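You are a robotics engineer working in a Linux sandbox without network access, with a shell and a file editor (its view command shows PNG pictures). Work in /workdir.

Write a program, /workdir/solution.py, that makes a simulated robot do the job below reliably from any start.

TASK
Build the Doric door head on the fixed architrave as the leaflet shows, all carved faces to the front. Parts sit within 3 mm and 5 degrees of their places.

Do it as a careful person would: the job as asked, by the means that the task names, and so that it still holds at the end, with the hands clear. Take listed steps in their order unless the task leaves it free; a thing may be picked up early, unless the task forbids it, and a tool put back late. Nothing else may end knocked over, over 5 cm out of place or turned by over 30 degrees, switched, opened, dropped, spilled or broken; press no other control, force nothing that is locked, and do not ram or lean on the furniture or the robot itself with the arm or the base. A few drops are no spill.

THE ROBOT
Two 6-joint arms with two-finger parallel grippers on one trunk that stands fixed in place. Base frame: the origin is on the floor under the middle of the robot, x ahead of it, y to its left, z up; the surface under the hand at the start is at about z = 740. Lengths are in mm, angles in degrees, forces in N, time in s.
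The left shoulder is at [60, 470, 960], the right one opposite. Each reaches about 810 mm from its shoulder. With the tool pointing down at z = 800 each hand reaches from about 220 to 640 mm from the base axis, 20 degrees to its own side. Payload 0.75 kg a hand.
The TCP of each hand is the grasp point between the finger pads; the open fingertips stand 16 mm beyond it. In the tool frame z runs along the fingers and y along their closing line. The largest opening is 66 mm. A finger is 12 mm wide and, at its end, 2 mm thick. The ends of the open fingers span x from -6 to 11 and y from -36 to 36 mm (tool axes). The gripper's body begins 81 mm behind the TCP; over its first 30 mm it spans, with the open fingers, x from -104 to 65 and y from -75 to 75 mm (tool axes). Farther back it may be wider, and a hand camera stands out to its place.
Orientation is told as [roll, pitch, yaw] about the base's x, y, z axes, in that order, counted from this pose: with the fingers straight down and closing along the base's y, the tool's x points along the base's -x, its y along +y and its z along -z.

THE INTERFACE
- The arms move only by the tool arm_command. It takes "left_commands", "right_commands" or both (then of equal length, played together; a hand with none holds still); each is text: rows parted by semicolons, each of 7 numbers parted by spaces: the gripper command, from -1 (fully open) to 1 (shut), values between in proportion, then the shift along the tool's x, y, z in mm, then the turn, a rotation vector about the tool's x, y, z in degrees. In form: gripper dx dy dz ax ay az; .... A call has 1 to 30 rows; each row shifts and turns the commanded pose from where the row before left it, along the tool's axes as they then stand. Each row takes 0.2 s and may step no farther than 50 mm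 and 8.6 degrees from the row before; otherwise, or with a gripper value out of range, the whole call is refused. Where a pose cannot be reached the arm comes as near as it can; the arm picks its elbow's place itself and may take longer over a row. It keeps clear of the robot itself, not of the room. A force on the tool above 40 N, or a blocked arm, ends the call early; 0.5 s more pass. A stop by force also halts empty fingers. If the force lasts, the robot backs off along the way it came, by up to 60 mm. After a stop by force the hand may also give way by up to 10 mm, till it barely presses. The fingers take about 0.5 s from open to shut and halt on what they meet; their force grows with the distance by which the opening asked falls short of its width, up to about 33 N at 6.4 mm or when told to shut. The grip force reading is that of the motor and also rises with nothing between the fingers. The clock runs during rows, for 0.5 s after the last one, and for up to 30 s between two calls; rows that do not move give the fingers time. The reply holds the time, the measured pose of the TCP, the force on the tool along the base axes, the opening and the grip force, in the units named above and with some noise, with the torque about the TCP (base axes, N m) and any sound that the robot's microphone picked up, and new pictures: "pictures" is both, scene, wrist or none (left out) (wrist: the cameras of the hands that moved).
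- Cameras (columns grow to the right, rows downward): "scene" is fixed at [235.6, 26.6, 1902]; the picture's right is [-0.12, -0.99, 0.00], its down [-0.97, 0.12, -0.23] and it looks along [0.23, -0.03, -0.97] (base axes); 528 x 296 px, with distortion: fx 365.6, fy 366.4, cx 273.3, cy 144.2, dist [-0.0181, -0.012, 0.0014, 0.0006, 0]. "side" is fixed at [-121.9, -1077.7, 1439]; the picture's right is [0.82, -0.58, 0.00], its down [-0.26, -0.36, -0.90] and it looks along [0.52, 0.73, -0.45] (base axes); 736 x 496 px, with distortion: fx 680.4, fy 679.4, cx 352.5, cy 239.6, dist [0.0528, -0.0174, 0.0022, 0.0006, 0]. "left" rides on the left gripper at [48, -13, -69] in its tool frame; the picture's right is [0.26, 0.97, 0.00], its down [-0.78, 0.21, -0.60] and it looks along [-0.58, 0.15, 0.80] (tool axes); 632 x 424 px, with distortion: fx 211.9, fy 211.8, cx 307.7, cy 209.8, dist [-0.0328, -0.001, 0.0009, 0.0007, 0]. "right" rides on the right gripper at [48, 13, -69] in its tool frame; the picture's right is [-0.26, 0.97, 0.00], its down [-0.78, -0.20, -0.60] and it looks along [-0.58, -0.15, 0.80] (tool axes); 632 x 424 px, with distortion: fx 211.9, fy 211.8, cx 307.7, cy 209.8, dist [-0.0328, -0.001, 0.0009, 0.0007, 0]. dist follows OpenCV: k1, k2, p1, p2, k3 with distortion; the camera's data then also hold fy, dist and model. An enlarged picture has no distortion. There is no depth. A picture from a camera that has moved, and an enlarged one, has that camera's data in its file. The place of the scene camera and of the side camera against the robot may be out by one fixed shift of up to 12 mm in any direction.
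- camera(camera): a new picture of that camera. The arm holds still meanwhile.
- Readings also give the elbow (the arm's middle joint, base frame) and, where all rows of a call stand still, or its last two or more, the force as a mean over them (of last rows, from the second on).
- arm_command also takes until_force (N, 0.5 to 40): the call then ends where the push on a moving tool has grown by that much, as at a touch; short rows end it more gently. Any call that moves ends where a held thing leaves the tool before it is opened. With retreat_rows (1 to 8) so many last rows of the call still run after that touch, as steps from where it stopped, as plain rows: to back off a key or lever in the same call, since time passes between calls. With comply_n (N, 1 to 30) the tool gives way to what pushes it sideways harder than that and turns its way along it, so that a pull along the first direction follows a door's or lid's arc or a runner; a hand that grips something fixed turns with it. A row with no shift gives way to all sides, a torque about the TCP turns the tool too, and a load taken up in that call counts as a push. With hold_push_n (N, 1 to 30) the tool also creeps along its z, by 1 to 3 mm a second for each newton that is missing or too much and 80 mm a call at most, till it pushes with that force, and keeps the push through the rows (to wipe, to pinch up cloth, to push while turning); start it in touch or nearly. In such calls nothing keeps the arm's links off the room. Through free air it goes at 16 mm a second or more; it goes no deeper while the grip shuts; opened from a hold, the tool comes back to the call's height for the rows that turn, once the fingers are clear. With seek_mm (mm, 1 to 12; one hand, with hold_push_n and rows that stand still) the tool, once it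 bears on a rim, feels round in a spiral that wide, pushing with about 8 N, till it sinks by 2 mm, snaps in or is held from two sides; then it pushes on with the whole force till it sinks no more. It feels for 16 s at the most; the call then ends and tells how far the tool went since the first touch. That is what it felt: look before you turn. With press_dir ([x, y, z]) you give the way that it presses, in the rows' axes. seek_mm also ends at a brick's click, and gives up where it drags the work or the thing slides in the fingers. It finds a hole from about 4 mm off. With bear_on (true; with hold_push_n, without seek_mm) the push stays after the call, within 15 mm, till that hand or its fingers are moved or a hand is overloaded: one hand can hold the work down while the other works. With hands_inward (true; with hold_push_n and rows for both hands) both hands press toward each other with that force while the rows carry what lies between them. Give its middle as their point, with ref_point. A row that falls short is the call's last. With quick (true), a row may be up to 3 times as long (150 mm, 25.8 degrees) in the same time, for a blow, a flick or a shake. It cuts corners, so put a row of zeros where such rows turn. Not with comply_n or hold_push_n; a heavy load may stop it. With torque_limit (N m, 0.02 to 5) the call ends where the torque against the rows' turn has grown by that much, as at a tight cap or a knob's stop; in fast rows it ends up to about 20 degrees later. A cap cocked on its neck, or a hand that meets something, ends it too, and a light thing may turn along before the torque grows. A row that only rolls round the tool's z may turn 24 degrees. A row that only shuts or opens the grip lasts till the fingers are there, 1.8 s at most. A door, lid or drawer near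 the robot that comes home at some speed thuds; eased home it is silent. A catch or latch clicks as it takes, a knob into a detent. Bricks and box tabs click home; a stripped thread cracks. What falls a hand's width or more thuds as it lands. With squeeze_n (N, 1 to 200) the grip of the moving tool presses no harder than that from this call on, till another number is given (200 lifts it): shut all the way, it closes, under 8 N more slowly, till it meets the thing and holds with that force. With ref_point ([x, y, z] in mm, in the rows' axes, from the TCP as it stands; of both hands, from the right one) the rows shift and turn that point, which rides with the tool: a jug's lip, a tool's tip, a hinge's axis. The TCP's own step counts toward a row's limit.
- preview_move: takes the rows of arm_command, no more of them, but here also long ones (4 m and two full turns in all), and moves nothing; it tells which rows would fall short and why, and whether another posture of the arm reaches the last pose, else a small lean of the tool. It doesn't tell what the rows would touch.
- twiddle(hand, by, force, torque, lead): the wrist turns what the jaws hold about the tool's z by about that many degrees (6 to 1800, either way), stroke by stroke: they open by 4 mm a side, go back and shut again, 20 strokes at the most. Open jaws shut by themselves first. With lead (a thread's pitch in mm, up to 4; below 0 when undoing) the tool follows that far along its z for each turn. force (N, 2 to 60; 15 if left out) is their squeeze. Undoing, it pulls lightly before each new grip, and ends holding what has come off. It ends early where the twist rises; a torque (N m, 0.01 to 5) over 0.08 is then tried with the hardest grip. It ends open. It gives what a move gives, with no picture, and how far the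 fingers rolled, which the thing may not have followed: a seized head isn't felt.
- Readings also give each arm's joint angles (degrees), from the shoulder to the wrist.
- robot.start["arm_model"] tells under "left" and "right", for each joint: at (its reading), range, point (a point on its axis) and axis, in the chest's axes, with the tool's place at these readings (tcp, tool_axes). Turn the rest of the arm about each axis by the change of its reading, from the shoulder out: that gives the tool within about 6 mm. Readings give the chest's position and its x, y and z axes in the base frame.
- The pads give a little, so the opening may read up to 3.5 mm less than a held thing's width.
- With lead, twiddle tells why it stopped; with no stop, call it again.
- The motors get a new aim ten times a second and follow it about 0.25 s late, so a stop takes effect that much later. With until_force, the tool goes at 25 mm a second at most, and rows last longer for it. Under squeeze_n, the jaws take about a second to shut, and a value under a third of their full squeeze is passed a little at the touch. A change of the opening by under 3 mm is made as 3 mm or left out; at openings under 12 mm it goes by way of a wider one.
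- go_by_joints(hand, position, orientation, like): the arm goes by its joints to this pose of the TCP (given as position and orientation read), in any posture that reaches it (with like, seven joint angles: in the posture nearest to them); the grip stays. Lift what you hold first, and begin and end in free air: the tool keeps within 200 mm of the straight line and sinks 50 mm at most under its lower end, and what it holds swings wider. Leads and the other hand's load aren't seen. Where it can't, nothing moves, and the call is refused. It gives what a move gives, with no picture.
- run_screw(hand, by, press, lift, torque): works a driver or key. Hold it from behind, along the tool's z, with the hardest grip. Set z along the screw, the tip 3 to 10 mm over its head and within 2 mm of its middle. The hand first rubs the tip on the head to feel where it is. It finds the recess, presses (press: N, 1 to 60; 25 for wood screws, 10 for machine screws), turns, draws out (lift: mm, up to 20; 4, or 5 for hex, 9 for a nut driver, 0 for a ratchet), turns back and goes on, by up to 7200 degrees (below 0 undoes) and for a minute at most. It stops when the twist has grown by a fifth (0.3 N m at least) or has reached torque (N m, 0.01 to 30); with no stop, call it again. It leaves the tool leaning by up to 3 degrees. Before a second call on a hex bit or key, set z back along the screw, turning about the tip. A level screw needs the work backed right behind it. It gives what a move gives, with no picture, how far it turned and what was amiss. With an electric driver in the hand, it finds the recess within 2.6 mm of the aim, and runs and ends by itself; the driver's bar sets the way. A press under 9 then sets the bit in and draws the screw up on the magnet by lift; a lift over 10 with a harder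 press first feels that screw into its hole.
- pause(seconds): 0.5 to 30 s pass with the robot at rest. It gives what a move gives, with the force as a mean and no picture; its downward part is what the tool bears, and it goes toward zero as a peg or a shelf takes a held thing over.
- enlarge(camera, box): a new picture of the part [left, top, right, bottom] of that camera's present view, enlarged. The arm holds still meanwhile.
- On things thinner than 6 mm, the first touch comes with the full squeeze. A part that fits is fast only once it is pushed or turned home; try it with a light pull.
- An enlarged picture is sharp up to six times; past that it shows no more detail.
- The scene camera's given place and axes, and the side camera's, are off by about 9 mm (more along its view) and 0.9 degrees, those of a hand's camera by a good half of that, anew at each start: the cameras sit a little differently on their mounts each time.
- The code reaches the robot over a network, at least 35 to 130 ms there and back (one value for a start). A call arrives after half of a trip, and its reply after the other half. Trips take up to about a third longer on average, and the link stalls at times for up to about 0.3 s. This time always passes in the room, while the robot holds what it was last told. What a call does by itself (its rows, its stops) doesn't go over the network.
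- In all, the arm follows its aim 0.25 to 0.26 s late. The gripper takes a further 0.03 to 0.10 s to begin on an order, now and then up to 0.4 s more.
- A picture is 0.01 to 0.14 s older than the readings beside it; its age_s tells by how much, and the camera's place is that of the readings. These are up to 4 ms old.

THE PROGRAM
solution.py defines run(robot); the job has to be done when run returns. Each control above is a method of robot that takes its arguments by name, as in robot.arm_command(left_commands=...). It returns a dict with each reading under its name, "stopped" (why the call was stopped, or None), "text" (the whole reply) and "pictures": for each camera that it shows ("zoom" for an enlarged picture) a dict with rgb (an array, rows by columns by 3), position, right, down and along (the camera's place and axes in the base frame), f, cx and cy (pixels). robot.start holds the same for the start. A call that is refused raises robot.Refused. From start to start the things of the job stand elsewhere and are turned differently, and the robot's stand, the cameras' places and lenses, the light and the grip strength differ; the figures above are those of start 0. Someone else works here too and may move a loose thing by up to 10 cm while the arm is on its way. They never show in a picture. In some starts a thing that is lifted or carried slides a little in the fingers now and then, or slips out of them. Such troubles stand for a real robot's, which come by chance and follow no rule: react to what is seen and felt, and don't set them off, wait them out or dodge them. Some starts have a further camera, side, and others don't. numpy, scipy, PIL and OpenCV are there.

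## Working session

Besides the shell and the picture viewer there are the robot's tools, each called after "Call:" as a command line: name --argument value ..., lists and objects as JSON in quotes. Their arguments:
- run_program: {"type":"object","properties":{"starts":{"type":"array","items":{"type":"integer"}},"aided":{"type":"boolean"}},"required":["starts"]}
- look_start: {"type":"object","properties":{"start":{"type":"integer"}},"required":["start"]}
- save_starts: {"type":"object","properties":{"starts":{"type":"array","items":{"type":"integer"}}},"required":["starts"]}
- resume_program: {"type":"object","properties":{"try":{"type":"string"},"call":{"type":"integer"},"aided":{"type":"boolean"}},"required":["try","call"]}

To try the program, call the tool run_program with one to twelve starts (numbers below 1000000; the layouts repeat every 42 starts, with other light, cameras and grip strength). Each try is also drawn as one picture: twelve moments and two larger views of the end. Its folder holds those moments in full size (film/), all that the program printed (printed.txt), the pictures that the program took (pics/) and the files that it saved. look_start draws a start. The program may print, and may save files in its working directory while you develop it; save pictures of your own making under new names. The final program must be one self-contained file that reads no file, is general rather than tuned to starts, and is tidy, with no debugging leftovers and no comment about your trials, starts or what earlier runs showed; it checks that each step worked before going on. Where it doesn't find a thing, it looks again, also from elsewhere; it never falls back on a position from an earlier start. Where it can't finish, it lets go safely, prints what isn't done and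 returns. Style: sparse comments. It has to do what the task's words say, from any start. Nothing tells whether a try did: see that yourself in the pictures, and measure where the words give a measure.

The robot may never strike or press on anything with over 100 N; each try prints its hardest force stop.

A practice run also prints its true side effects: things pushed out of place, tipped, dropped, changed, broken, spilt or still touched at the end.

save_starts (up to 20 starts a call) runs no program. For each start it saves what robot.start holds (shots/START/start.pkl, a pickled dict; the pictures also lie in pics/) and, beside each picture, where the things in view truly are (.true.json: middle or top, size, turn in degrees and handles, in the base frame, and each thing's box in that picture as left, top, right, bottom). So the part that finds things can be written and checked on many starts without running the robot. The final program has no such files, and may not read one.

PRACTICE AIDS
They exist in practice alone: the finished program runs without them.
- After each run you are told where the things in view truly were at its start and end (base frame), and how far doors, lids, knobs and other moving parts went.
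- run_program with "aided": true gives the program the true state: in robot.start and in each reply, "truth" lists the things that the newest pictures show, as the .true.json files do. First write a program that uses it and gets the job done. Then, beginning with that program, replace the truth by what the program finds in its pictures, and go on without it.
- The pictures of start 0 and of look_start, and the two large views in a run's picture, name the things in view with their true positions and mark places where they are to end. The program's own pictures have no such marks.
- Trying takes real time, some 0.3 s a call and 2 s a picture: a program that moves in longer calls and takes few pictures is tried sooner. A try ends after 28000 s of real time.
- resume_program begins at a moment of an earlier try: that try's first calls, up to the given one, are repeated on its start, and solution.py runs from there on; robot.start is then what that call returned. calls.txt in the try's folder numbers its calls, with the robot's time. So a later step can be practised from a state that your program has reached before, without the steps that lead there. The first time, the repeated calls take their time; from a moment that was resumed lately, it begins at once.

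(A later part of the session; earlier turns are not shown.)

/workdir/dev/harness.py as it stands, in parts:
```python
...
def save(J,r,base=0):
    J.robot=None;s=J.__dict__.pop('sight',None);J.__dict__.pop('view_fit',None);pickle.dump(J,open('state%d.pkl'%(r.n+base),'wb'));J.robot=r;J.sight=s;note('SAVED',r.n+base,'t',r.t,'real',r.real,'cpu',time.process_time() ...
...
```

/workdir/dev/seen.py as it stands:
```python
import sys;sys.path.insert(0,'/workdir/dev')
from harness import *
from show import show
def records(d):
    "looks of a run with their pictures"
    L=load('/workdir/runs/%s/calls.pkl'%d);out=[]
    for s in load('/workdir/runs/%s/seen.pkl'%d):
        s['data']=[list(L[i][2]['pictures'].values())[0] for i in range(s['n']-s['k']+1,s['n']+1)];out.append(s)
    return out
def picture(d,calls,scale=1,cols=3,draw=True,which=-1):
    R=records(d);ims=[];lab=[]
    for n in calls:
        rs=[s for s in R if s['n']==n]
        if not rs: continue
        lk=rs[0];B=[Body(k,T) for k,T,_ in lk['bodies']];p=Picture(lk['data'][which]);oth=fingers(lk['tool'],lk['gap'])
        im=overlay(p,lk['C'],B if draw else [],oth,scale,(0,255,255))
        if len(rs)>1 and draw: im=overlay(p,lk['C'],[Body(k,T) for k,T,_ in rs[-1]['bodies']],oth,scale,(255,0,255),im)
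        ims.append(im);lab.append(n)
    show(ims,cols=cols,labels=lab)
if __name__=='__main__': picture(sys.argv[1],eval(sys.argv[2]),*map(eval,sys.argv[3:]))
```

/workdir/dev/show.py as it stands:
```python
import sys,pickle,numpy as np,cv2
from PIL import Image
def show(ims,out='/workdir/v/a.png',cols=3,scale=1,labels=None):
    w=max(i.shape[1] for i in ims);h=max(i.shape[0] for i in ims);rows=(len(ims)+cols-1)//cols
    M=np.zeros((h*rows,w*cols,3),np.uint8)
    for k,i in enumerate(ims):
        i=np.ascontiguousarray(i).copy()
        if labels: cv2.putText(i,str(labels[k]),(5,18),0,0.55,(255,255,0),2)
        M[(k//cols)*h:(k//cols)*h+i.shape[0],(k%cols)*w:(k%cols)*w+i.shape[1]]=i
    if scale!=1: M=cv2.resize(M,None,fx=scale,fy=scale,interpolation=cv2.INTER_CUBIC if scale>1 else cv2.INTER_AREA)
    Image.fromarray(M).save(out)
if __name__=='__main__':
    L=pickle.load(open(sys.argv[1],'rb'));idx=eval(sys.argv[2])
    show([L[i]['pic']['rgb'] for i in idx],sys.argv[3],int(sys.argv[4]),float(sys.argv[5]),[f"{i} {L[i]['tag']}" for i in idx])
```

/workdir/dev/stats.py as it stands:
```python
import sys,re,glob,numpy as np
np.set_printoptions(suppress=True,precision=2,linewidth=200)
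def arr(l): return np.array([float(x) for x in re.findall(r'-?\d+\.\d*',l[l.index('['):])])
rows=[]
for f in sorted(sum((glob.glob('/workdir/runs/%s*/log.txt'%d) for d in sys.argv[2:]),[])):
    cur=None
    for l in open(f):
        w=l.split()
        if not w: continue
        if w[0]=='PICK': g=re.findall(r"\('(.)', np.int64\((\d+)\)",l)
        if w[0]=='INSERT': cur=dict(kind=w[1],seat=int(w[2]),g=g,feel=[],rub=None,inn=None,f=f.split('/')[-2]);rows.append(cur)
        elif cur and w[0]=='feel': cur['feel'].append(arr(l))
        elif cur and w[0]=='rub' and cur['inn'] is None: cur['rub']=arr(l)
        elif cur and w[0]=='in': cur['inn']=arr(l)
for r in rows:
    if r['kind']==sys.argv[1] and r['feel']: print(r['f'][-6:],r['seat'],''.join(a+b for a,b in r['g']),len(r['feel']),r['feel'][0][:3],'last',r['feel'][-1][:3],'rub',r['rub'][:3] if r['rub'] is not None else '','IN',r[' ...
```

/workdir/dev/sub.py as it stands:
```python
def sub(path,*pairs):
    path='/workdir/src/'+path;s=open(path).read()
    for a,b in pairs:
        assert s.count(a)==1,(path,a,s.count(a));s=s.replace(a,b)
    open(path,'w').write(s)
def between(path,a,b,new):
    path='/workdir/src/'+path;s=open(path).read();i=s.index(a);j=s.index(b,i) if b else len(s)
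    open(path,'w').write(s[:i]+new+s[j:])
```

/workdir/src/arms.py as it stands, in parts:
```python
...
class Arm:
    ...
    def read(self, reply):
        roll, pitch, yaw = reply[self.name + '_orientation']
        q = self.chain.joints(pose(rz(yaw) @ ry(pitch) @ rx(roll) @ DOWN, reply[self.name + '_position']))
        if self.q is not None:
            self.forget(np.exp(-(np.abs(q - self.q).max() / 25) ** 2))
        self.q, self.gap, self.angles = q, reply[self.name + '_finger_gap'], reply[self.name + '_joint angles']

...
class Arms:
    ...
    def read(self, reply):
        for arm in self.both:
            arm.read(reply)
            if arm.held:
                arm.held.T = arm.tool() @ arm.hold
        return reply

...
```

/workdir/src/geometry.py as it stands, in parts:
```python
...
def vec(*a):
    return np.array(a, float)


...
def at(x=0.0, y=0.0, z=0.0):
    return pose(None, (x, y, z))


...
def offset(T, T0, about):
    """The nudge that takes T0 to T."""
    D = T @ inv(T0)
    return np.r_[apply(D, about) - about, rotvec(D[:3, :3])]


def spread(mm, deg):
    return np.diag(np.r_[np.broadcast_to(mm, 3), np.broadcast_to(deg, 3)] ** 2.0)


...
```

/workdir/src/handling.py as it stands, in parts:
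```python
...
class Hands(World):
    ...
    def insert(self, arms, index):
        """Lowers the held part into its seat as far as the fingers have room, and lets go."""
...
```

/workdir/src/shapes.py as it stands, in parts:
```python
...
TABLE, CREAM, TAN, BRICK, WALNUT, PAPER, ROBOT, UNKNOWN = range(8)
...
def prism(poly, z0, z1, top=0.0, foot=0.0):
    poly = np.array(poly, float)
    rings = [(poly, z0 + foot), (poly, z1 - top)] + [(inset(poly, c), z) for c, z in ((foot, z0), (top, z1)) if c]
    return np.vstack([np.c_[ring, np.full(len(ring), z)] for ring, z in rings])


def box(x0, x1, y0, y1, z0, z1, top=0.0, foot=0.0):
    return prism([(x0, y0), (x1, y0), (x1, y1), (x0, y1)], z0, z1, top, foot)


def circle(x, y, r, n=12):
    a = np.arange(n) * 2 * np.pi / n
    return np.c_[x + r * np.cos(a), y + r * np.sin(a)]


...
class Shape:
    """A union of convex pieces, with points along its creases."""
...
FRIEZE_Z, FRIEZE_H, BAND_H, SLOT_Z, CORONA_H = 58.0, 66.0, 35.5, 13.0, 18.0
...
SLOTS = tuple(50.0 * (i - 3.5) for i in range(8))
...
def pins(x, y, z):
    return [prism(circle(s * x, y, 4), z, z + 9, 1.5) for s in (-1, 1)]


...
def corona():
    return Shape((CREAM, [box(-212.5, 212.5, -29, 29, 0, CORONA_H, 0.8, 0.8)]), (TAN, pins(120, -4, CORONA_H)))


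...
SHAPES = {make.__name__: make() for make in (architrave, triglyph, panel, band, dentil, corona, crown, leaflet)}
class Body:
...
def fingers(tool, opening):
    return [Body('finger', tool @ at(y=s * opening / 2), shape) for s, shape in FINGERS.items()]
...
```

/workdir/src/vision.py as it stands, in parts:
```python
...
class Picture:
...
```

```bash
cd /workdir; for k in triglyph panel; do python dev/stats.py $k 020_ | grep "IN \[" | sed 's/.*IN \[//; s/\]//' | python -c "
import sys,numpy as np;a=np.loadtxt(sys.stdin);print(len(a),a.mean(0).round(2),a.std(0).round(2))"; python dev/stats.py $k 020_ | wc -l; done; python dev/stats.py band 020_ | cut -c1-190;  python dev/stats.py corona 020_ | cut -c1-190
```

```text
24 [ 0.48 -0.03  4.65 -0.15 -0.3  -0.22] [0.22 0.3  1.62 0.5  0.68 0.47]
24
18 [ 0.31 -0.07  3.96 -0.02 -0.11 -0.08] [0.45 0.51 1.08 0.61 0.52 0.37]
19
start0 0 l10r183 14 [ 0.8  0.4 -2.6] last [ 0.5 -0.4  1.7] rub [0.3 0.4 7.6] IN [-0.6  1.   7.   0.3  1.   0.2  1.1  0.3  4.1  0.1  0.6  0.2]
start2 0 l4r185 14 [ 0.2  0.1 -5. ] last [0.5 0.1 3.7] rub [2.3 0.3 9.2] IN [ 3.4  0.4  8.1 -0.2  0.4  0.3  3.7 -0.1  8.9 -0.5  0.5 -0. ]
start2 0 l4r185 6 [-1.  -0.7 -5.4] last [-0.1 -0.7  2.7] rub  IN [-0.1 -0.5  2.7 -0.  -0.3  0.5  0.7 -1.   2.5 -0.3 -0.2  0.1]
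start3 0 l12r187 14 [ 0.3 -0.5 -5.2] last [0.3 0.1 4.7] rub  IN [ 0.8  0.2  4.  -0.5 -0.5  0.1  0.6 -0.3  5.   0.2 -0.6 -0. ]
start4 0 l10r187 10 [ 0.6  0.7 -2.9] last [ 1.  -0.6  2.6] rub  IN [-1.4 -0.5  3.9 -0.1  0.6  0.3  0.5 -0.5  3.5  0.5  0.4  0.4]
start5 0 l12r185 8 [ 0.6 -0.3 -3.8] last [ 0.9 -0.1  2.7] rub  IN [ 1.1  0.2  3.4 -0.2  0.7  0.1  1.2 -0.9  2.4 -0.4  0.4 -0.1]
start6 0 l12r185 8 [ 0.3  1.1 -4.5] last [ 1.1 -1.   2.6] rub  IN [ 1.6 -0.3  5.   0.1 -0.6 -0.2  0.7 -1.3  3.   0.  -0.6 -0.2]
start2 0 l2r191 14 [-1.8 -3.3 -1.3] last [-0.8  2.   6.7] rub [-1.2 -1.2  5. ] IN [ 0.4 -2.2  4.  -0.6 -0.2 -0.3  0.   3.8  6.4 -0.1 -0.3 -0.3]
start2 0 l2r191 4 [-0.9 -2.6 -2.3] last [-1.1  2.8  3.1] rub  IN [-2.3 -3.4  5.1  0.1 -0.5  0.  -0.8  2.6  3.3  0.5 -0.5  0.1]
start2 0 l2r191 14 [-1.7 -3.8 -3.5] last [-1.6  1.7  6.6] rub  IN [-0.2 -3.6  6.1 -0.3 -1.2 -0.2 -0.3  2.6  6.5  0.1 -1.2 -0.1]
start2 0 l2r191 8 [-1.5 -2.  -5.4] last [-0.3  2.3  2.7] rub  IN [-2.  -5.7  2.3 -0.2 -1.5  0.5 -0.2  2.4  3.2  0.3 -1.4  0.4]
start3 0 l14r183 4 [-1.3 -2.4 -5.5] last [-0.9  1.7  4.2] rub  IN [ 0.3 -1.3  5.4 -0.  -0.2 -0.1 -0.6  1.1  4.2  0.4 -0.2 -0.4]
start3 0 l2r193 14 [-2.8 -4.9 -2.5] last [-1.7  3.7  3.8] rub [ 1.4 -1.   8.4] IN [ 2.3 -2.3  6.6  0.2 -1.  -0.7 -0.3  4.5  5.7  0.1 -1.2 -0.2]
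start3 0 l2r193 12 [-3.7 -5.2 -3.5] last [-1.9  2.4 -1.5] rub  IN 
start4 0 l16r183 12 [ 0.4 -1.1 -3.1] last [-0.2  1.7  4.8] rub  IN [-0.6 -1.6  3.7 -0.5 -0.2  0.3 -1.2  0.8  5.2 -0.1 -0.1 -0.2]
start4 0 l6r193 14 [-2.8 -2.2 -4.3] last [-2.3  1.4  4.8] rub [ 3.1 -3.1  6.9] IN [ 0.9 -3.   6.  -0.1 -1.6 -0.4 -0.3  2.5  5.5  0.2 -1.7 -0.5]
start4 0 l6r193 8 [-0.9 -3.2 -4.3] last [-0.8  2.3  4.2] rub  IN [-1.9 -3.3  2.8 -0.4  1.1  0.2 -0.8  2.   4.5 -0.   1.   0.2]
start4 0 l6r193 4 [-0.6 -1.3 -3.3] last [-1.8  3.6  3.5] rub  IN [-2.3 -2.2  3.4 -0.2 -0.8  0.2 -1.5  3.   3.9  0.3 -1.   0.1]
start4 0 l6r193 6 [-2.1 -3.4 -4.4] last [-1.7  2.3  2.9] rub  IN [-1.9 -4.5  3.6 -0.2  1.2  0.4 -1.4  2.1  3.4  0.4  1.1  0.1]
```

```bash
cd /workdir; awk '/SAVED 7[89]/,/SETBACK 883/' runs/020_start2/log.txt | grep -v "settle\|feel" | cut -c1-150 | sed -n 1,45p
```

```text
SAVED 789 t 1075.5 real 1256.0 cpu 118.68
PLAN corona [7.9 5.2] [3.4 2.8]
PICK corona [ 358.9 -123.6  753. ] [('l', np.int64(2), np.float64(58.0), array([-192.5,    0. ,   13.5]), array([ 0. , -0.8, -0.6])), ('r', np.int64(1
  look l blur 0.94 score 0.39 222 [-0.3 -0.2 -0.2  0.   0.1 -0. ] []
   # 792
   facing corona 134.21 130.45 19.38
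  refit corona 0.61 324 [-0.2  1.2  0.2  0.3  0.1  0.1]
  look r blur 0.96 score 0.41 346 [-0.2  0.   0.1  0.1  0.1 -0. ] ['t22']
   # 794
   facing corona 122.87 123.72 18.54
  refit corona 0.6 306 [ 0.1 -1.   0.6 -0.5 -0.1 -0.3]
  gaps [57.9, 57.9]
  look l blur 0.66 score 0.36 168 [-0.1 -0.1 -0.1  0.   0.  -0. ] ['t23']
   # 800
   facing corona 43.49 46.71 15.31
  refit corona 0.39 226 [-0.8  0.3  0.1 -0.5 -0.2 -0.5]
  look r blur 0.66 score 0.42 293 [-0.2 -0.1 -0.   0.1  0.1  0. ] ['t24']
   # 801
   facing corona 65.61 60.91 20.02
  refit corona 0.51 215 [-1.4 -1.6  0.8  0.3  0.3  0.5]
  look l blur 1.16 score 0.41 807 [-0.5  0.1 -0.9 -0.1  0.2  0.1] []
   # 804
   facing corona 40.05 41.15 18.91
  refit corona 0.38 227 [ 0.   1.4 -0.9  0.1  0.5 -0.1]
   facing corona 175.17 161.84 32.24
  refit corona 0.47 651 [ 0.9 -0.1 -0.5  0.2 -0.1  0.3]
  look r blur 1.03 score 0.5 815 [-0.   0.1 -1.1  0.1  0.1 -0.2] []
   # 806
  refit corona 0.46 218 [ 0.4 -0.7  3.1  1.1 -0.  -0. ]
  refit corona 0.48 702 [-0.1 -0.2 -0.  -0.1  0.1  0.1]
INSERT corona 0 0
  look l blur 0.49 score 0.41 679 [-0.2  0.   0.2  0.  -0.   0. ] []
   # 811
  refit corona 0.37 229 [-1.1  0.3  0.3 -0.1  0.1 -0.4]
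  refit corona 0.45 730 [ 1.2 -0.1 -0.2  0.1 -0.1  0.4]
  look r blur 0.52 score 0.52 707 [-0.2 -0.1  0.5 -0.1 -0.  -0. ] []
   # 813
  refit corona 0.48 219 [ 0.  -0.6  0.4  0.  -0.1  0. ]
  refit corona 0.48 747 [-0.   0.4 -0.2 -0.1  0.  -0.1]
   rub [array([-1.2, -1.2,  5. , -0.5, -0.1, -2.1]), array([-0.1,  3.4,  6.8,  0. ,  0.1,  0.6])]
  look l blur 0.46 score 0.42 623 [ 0.8  0.1  0.1 -0.   0.1  0. ] []
   # 825
  refit corona 0.4 238 [-6.2  1.3  0.2 -0.1  0.3 -1.9]
  refit corona 0.43 732 [ 0.  -0.3 -0.1  0.1 -0.1 -0. ]
  look r blur 0.45 score 0.51 639 [ 0.4 -0.2  0.2 -0.   0.   0. ] []
```

```bash
cd /workdir; python dev/seen.py 020_start2 "[811,813]" 1.25 2 True 0; cp v/a.png v/b.png; python dev/seen.py 020_start2 "[811,813]" 1.25 2 True -1; python -c "
from PIL import Image
a,b=Image.open('/workdir/v/a.png'),Image.open('/workdir/v/b.png');c=Image.new('RGB',(a.width,a.height*2));c.paste(b,(0,0));c.paste(a,(0,a.height));c.save('/workdir/v/a.png')"
```

```text
(no output)
```

View /workdir/v/a.png

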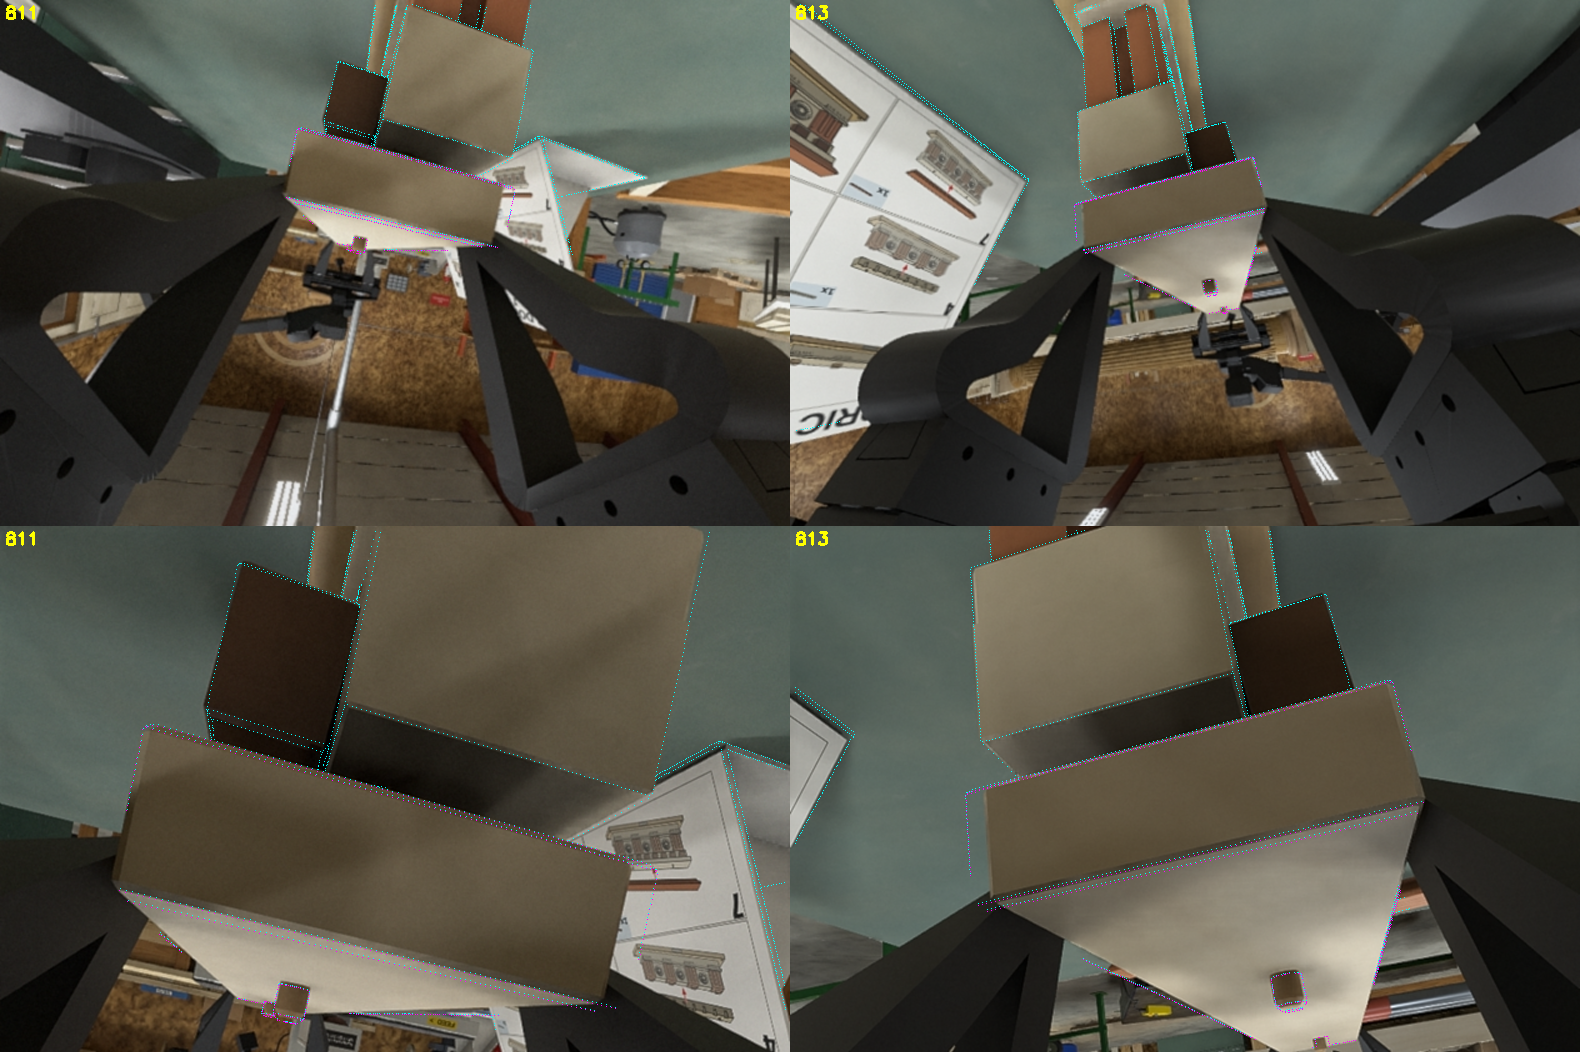

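```bash
cd /workdir; python - <<'E'
import sys;sys.path.insert(0,'/workdir/dev')
from seen import *
ims=[]
R=records('020_start2')
for n,crop in ((811,(60,140,560,420)),(813,(120,100,560,330))):
    lk=[s for s in R if s['n']==n][0];p=Picture(lk['data'][-1]);l,t,r,b=crop
    ims.append(cv2.resize((255*(p.rgb[t:b,l:r]/255)**.7).astype('u1'),None,fx=3,fy=3,interpolation=cv2.INTER_CUBIC))
show(ims,cols=1)
E
```

```text
(no output)
```

View /workdir/v/a.png

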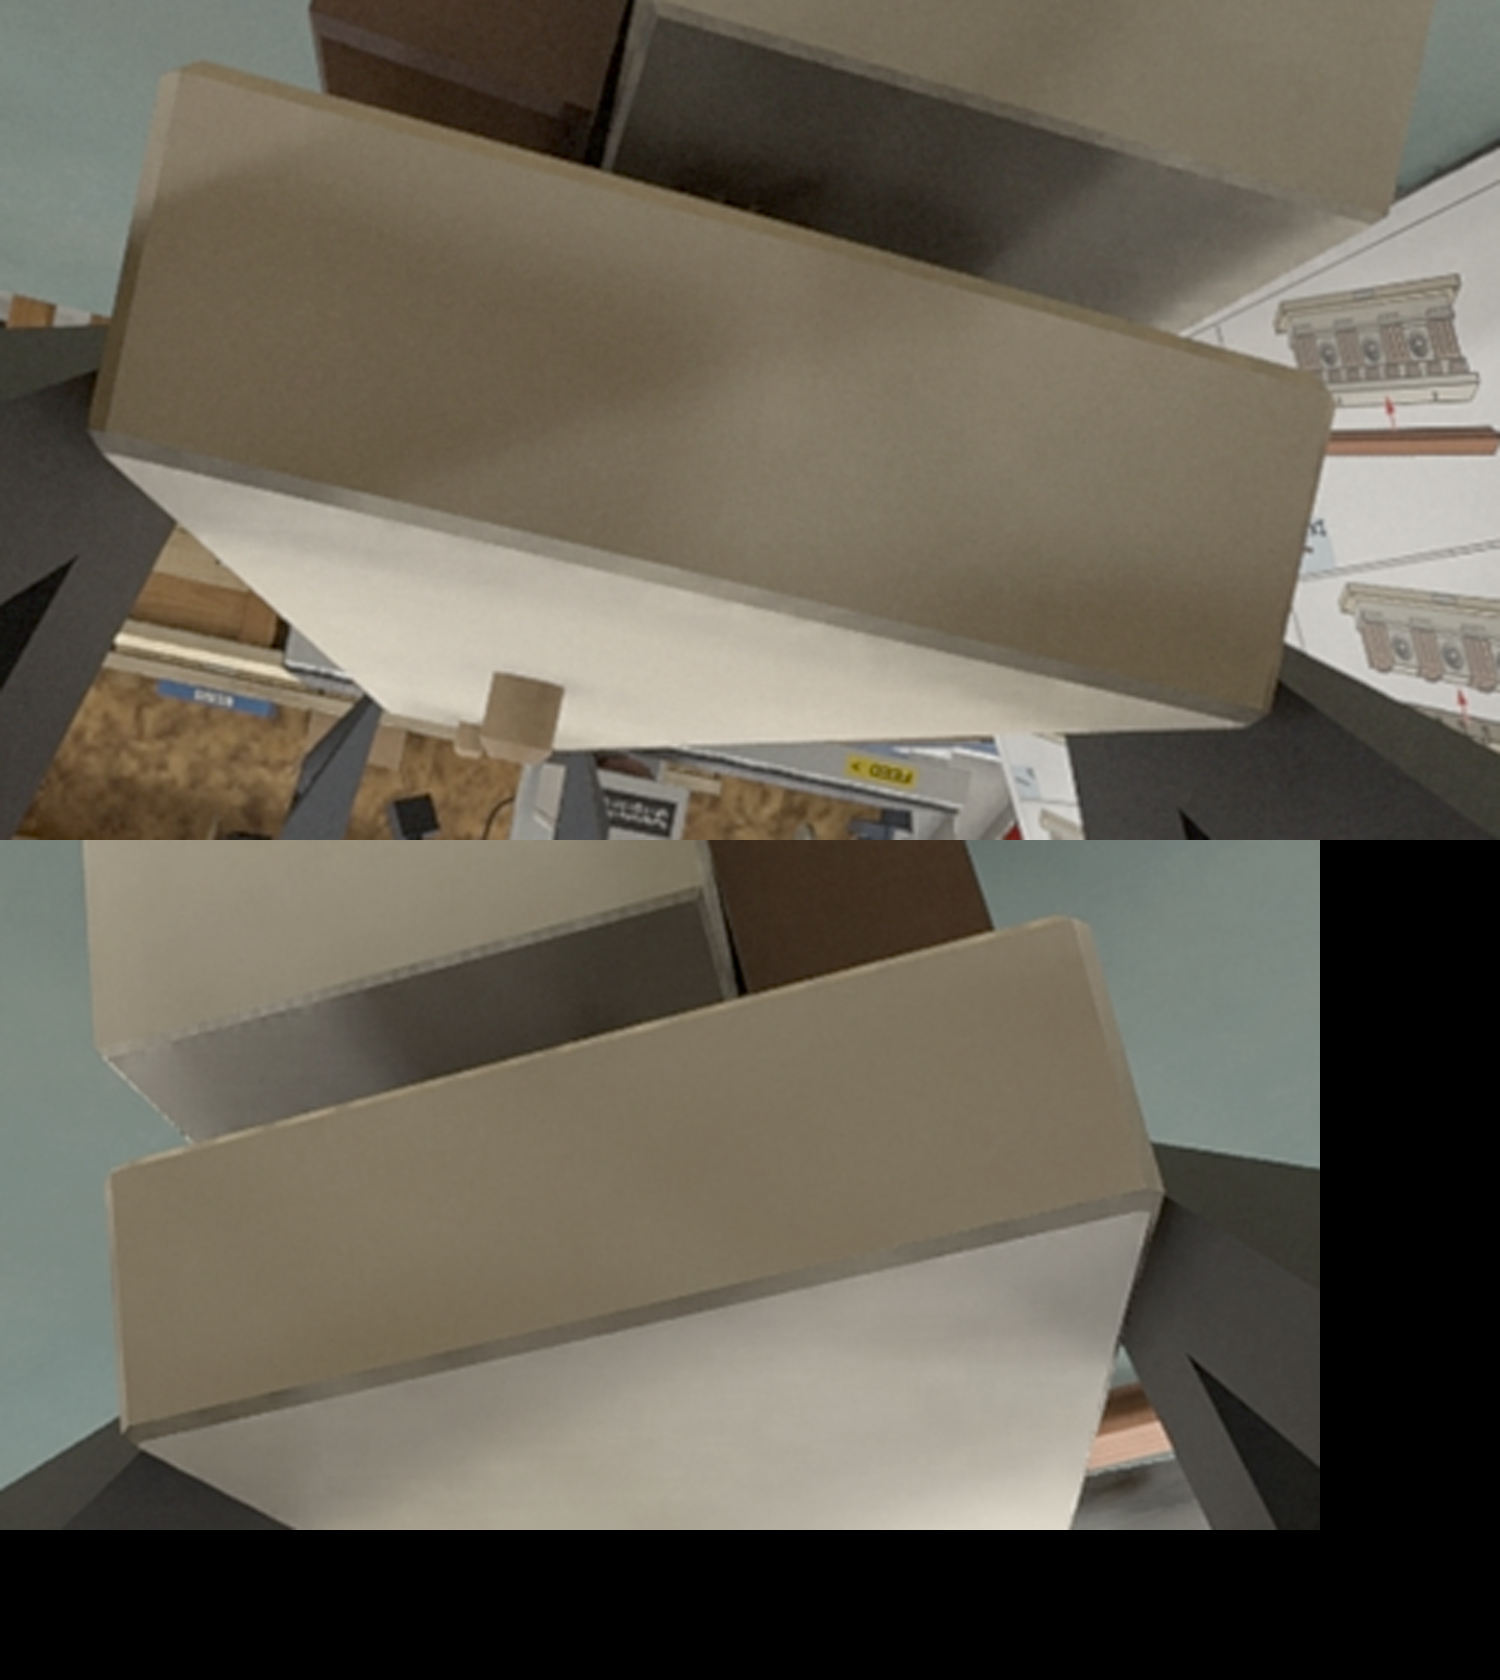

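```bash
cd /workdir; cat > /tmp/a.py <<'E'
import sys;sys.path.insert(0,'/workdir/dev')
from seen import *
import shapes
def block(x0,x1,y0,y1,z0,z1,c=0.8):
    mid,half=vec(x0+x1,y0+y1,z0+z1)/2,vec(x1-x0,y1-y0,z1-z0)/2
    return np.array([mid+vec(*s)*(half-c+c*e) for s in product((-1,1),repeat=3) for e in np.eye(3)])
var={}
for h in (17.5,18,18.5):
    var['full%.1f'%h]=Shape((CREAM,[block(-212.5,212.5,-29,29,0,h)]),(TAN,pins(120,-4,h)))
var['old18']=SHAPES['corona']
var['full18c1']=Shape((CREAM,[block(-212.5,212.5,-29,29,0,18,1)]),(TAN,pins(120,-4,18)))
for d in ('020_start2','020_start3','020_start4'):
    R=records(d);looks=[s for s in R if s['tag']=='look' and s['held'] is not None and s['bodies'][s['held']][0]=='corona' and s['k']==2]
    pairs=[(a,b) for a,b in zip(looks,looks[1:]) if a['arm']=='left' and b['arm']=='right']
    for pair in pairs[1::4][:3]:
        out=[]
        for name,sh in var.items():
            res=[]
            for lk in pair:
                T=[s for s in R if s['n']==lk['n']][-1]['bodies'][0][1]
                pics=[Picture(x) for x in lk['data']];oth=[Body(k,t) for i,(k,t,_) in enumerate(lk['bodies']) if i!=lk['held']]+fingers(lk['tool'],lk['gap'])
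                side=1 if lk['arm']=='left' else -1;fits=[]
                for dy in (0,-2,-4):
                    b=Body('corona',at(y=dy*side)@T,sh);cov=spread(2.5,1)
                    f=Fit(pics[:1],lk['C'],None,[b],{b:(b.T,cov)},oth,(3,2,1.3,.8));b=f.bodies[0]
                    fits.append(Fit(pics,lk['C'],None,[b],{b:(b.T,cov)},oth,(2,1.4,1,.8)))
                f=max(fits,key=lambda f:f.support);res.append((f.score,f.bodies[0].T[1,3]))
            out.append('%s %.2f %.2f d%.1f'%(name,res[0][0],res[1][0],res[0][1]-res[1][1]))
        print(d[-1],pair[0]['n'],' | '.join(out),flush=True)
E
time python /tmp/a.py
```

```text
2 811 full17.5 0.45 0.51 d1.7 | full18.0 0.47 0.57 d-0.7 | full18.5 0.45 0.50 d-1.1 | old18 0.47 0.53 d-1.7 | full18c1 0.46 0.49 d0.1
2 849 full17.5 0.46 0.51 d1.7 | full18.0 0.48 0.58 d-0.4 | full18.5 0.46 0.50 d-1.1 | old18 0.50 0.54 d-1.5 | full18c1 0.48 0.48 d0.3
3 790 full17.5 0.59 0.60 d0.5 | full18.0 0.56 0.58 d-0.2 | full18.5 0.47 0.51 d-0.6 | old18 0.57 0.59 d-1.2 | full18c1 0.55 0.54 d0.5
3 875 full17.5 0.47 0.51 d2.4 | full18.0 0.48 0.51 d-1.2 | full18.5 0.47 0.49 d-3.1 | old18 0.48 0.51 d-1.3 | full18c1 0.50 0.48 d0.6
4 862 full17.5 0.65 0.52 d0.6 | full18.0 0.61 0.52 d0.0 | full18.5 0.59 0.49 d0.1 | old18 0.62 0.49 d-0.7 | full18c1 0.55 0.50 d0.5
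4 949 full17.5 0.55 0.53 d2.1 | full18.0 0.55 0.54 d-0.4 | full18.5 0.52 0.47 d-2.4 | old18 0.58 0.54 d-1.1 | full18c1 0.51 0.50 d0.6
4 983 full17.5 0.53 0.53 d1.8 | full18.0 0.54 0.56 d-0.5 | full18.5 0.52 0.47 d-1.0 | old18 0.56 0.54 d-1.3 | full18c1 0.50 0.49 d0.4
real	0m23.246s
user	0m22.345s
sys	0m0.853s
```

```bash
cd /workdir; python - <<'E'
import sys;sys.path.insert(0,'/workdir/dev')
from sub import *
sub('shapes.py',("def circle(","""def block(x0, x1, y0, y1, z0, z1, bevel=0.8):
    middle, half = vec(x0 + x1, y0 + y1, z0 + z1) / 2, vec(x1 - x0, y1 - y0, z1 - z0) / 2
    return np.array([middle + signs * (half - bevel + bevel * e) for signs in product((-1, 1), repeat=3) for e in np.eye(3)])


def circle("""),("box(-212.5, 212.5, -29, 29, 0, CORONA_H, 0.8, 0.8)","block(-212.5, 212.5, -29, 29, 0, CORONA_H)"))
E
cat > /tmp/a.py <<'E'
import sys;sys.path.insert(0,'/workdir/dev')
from seen import *
import re
def den(w=14,d=17.8,h=22.3,c=.8,full=True,t=9.7):
    tail = prism([(-5.2, -1), (5.2, -1), (8.55, t), (-8.55, t)], 0, h, c, c)
    return Shape((WALNUT, [block(-w,w,-d,0,0,h,c) if full else box(-w,w,-d,0,0,h,c,c), tail]))
var=dict(old=den(full=False),full=den(),h22=den(h=22),h226=den(h=22.6),h23=den(h=23),d17=den(d=17.2),d18=den(d=18.4),c6=den(c=.6),c1=den(c=1),w142=den(w=14.25),t10=den(t=10.3))
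res={k:[] for k in var}
for d in ('020_start0','020_start3','020_start4','020_start6'):
    R=records(d);L=open('/workdir/runs/%s/log.txt'%d).read().split('\n');n=0;want=[]
    for l in L:
        w=l.split()
        if w[:1]==['#']: n=int(w[1])
        if w[:1]==['INSERT']: kind,seat=w[1],int(w[2])
        if w[:1]==['in'] and kind=='dentil': want.append((n,seat))
    for n,seat in want[:5]:
        rs=[s for s in R if s['n']==n];lk=rs[0]
        if len(rs)>2: continue
        T=rs[-1]['bodies'][0][1];S=[t for k,t,_ in lk['bodies'] if k=='band'][0]@at(SLOTS[seat],-21.4,SLOT_Z)
        pics=[Picture(x) for x in lk['data']];oth=[Body(k,t) for i,(k,t,_) in enumerate(lk['bodies']) if i!=lk['held']]+fingers(lk['tool'],lk['gap'])
        for name,sh in var.items():
            b=Body('dentil',T,sh);cov=spread(2.5,3)
            f=Fit(pics,lk['C'],None,[b],{b:(b.T,cov)},oth,(3,2,1.4,1,.8,.8))
            e=offset(S,f.bodies[0].T,S[:3,3]);res[name].append(np.r_[100*f.score,f.support,e[0],e[1],e[3:]])
np.set_printoptions(precision=2)
for k,v in res.items(): print(k,len(v),np.mean(v,0),np.std(v,0)[2:])
E
time python /tmp/a.py
```

```text
old 20 [ 48.86 119.2    1.16  -0.05   0.09   0.2    0.19] [0.7  0.48 0.6  0.9  0.4 ]
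full 20 [ 48.07 116.6    1.2   -0.1   -0.13   0.19  -0.07] [0.69 0.53 0.68 0.9  0.72]
h22 20 [ 48.5  119.42   1.97  -0.06  -0.08  -0.09  -0.03] [0.74 0.53 0.67 0.89 0.47]
h226 20 [ 47.95 115.48   0.47  -0.16  -0.22   0.46  -0.18] [0.69 0.54 0.79 0.91 0.93]
h23 20 [ 46.42 108.14  -0.26  -0.13  -0.15   0.51  -0.09] [0.98 0.63 1.   1.46 1.15]
d17 20 [ 45.8  107.89   2.06  -0.    -0.04   0.76  -0.01] [0.67 0.57 0.84 0.94 0.69]
d18 20 [ 50.43 127.17   0.34  -0.11  -0.01  -0.3    0.1 ] [0.71 0.66 1.02 0.87 1.19]
c6 20 [44.11 98.54  0.74 -0.09  0.02  0.04  0.11] [0.79 0.54 0.7  0.93 0.6 ]
c1 20 [41.36 91.55  1.94 -0.08 -0.06 -0.08 -0.  ] [0.66 0.58 0.78 0.87 0.85]
w142 20 [ 49.07 117.73   1.18  -0.1   -0.11   0.19  -0.06] [0.68 0.52 0.7  0.9  0.68]
t10 20 [ 46.63 111.21   1.12  -0.14  -0.18   0.03  -0.11] [0.71 0.52 0.99 0.86 1.19]
real	0m18.049s
user	0m17.081s
sys	0m0.887s
```

```bash
cd /workdir; cat > /tmp/a.py <<'E'
import sys;sys.path.insert(0,'/workdir/dev')
from seen import *
def den(w=14,d=17.8,h=22.3,c=.8,t=9.7,a=5.2,b=8.55,full=True):
    tail = prism([(-a, -1), (a, -1), (b, t), (-b, t)], 0, h, c, c)
    return Shape((WALNUT, [block(-w,w,-d,0,0,h,c) if full else box(-w,w,-d,0,0,h,c,c), tail]))
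cases=[]
for d in ('020_start0','020_start3','020_start4','020_start6','020_start2'):
    R=records(d);L=open('/workdir/runs/%s/log.txt'%d).read().split('\n');n=0;want=[];kind=None
    for l in L:
        w=l.split()
        if w[:1]==['#']: n=int(w[1])
        if w[:1]==['INSERT']: kind,seat=w[1],int(w[2])
        if w[:1]==['in'] and kind=='dentil': want.append((n,seat))
    for n,seat in want[:6]:
        rs=[s for s in R if s['n']==n];lk=rs[0]
        if len(rs)>2: continue
        T=rs[-1]['bodies'][0][1];S=[t for k,t,_ in lk['bodies'] if k=='band'][0]@at(SLOTS[seat],-21.4,SLOT_Z)
        pics=[Picture(x) for x in lk['data'][1:]];oth=[Body(k,t) for i,(k,t,_) in enumerate(lk['bodies']) if i!=lk['held'] and k in('band','dentil')]+fingers(lk['tool'],lk['gap'])
        if pics: cases.append((pics,lk['C'],T,S,oth))
def ev(p):
    sh=den(**p);out=[]
    for pics,C,T,S,oth in cases:
        b=Body('dentil',T,sh)
        f=Fit(pics,C,None,[b],{b:(b.T,spread(2.5,3))},oth,(4,3,2,1.4,1,.8,.8))
        e=offset(S,f.bodies[0].T,S[:3,3]);out.append(np.r_[100*f.score,f.support,e[0],e[1],e[3:]])
    return np.mean(out,0),np.std(out,0)
np.set_printoptions(precision=2)
p=dict(w=14,d=18.4,h=22.3,c=.8,t=9.7,a=5.2,b=8.55);best=ev(p);print(len(cases),best)
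for rnd in range(2):
  for k,s in (('d',.3),('h',.2),('w',.15),('t',.3),('b',.25),('a',.25),('c',.07)):
    for sg in (1,-1):
        imp=False
        while True:
            q=dict(p);q[k]=round(q[k]+sg*s,2);r=ev(q)
            if r[0][1]>best[0][1]: p,best,imp=q,r,True
            else: break
        if imp: break
  print(p,best,flush=True)
print(ev(dict(p,full=False)))
E
time python /tmp/a.py
```

```text
30 (array([50.31, 96.7 ,  0.47, -0.02,  0.1 , -0.41,  0.15]), array([ 6.93, 20.92,  0.82,  0.6 ,  0.97,  0.86,  1.03]))
{'w': 14.3, 'd': 18.4, 'h': 22.3, 'c': 0.8, 't': 9.7, 'a': 5.95, 'b': 8.55} (array([ 52.14, 101.22,   0.42,  -0.1 ,  -0.16,  -0.42,  -0.25]), array([ 7.68, 22.51,  0.75,  0.56,  0.73,  0.85,  0.72]))
{'w': 14.3, 'd': 18.4, 'h': 22.3, 'c': 0.8, 't': 9.7, 'a': 5.95, 'b': 8.55} (array([ 52.14, 101.22,   0.42,  -0.1 ,  -0.16,  -0.42,  -0.25]), array([ 7.68, 22.51,  0.75,  0.56,  0.73,  0.85,  0.72]))
(array([ 53.3 , 104.45,   0.4 ,  -0.12,  -0.12,  -0.42,  -0.1 ]), array([ 7.42, 22.93,  0.76,  0.52,  0.61,  0.85,  0.47]))
real	0m44.918s
user	0m44.260s
sys	0m0.710s
```

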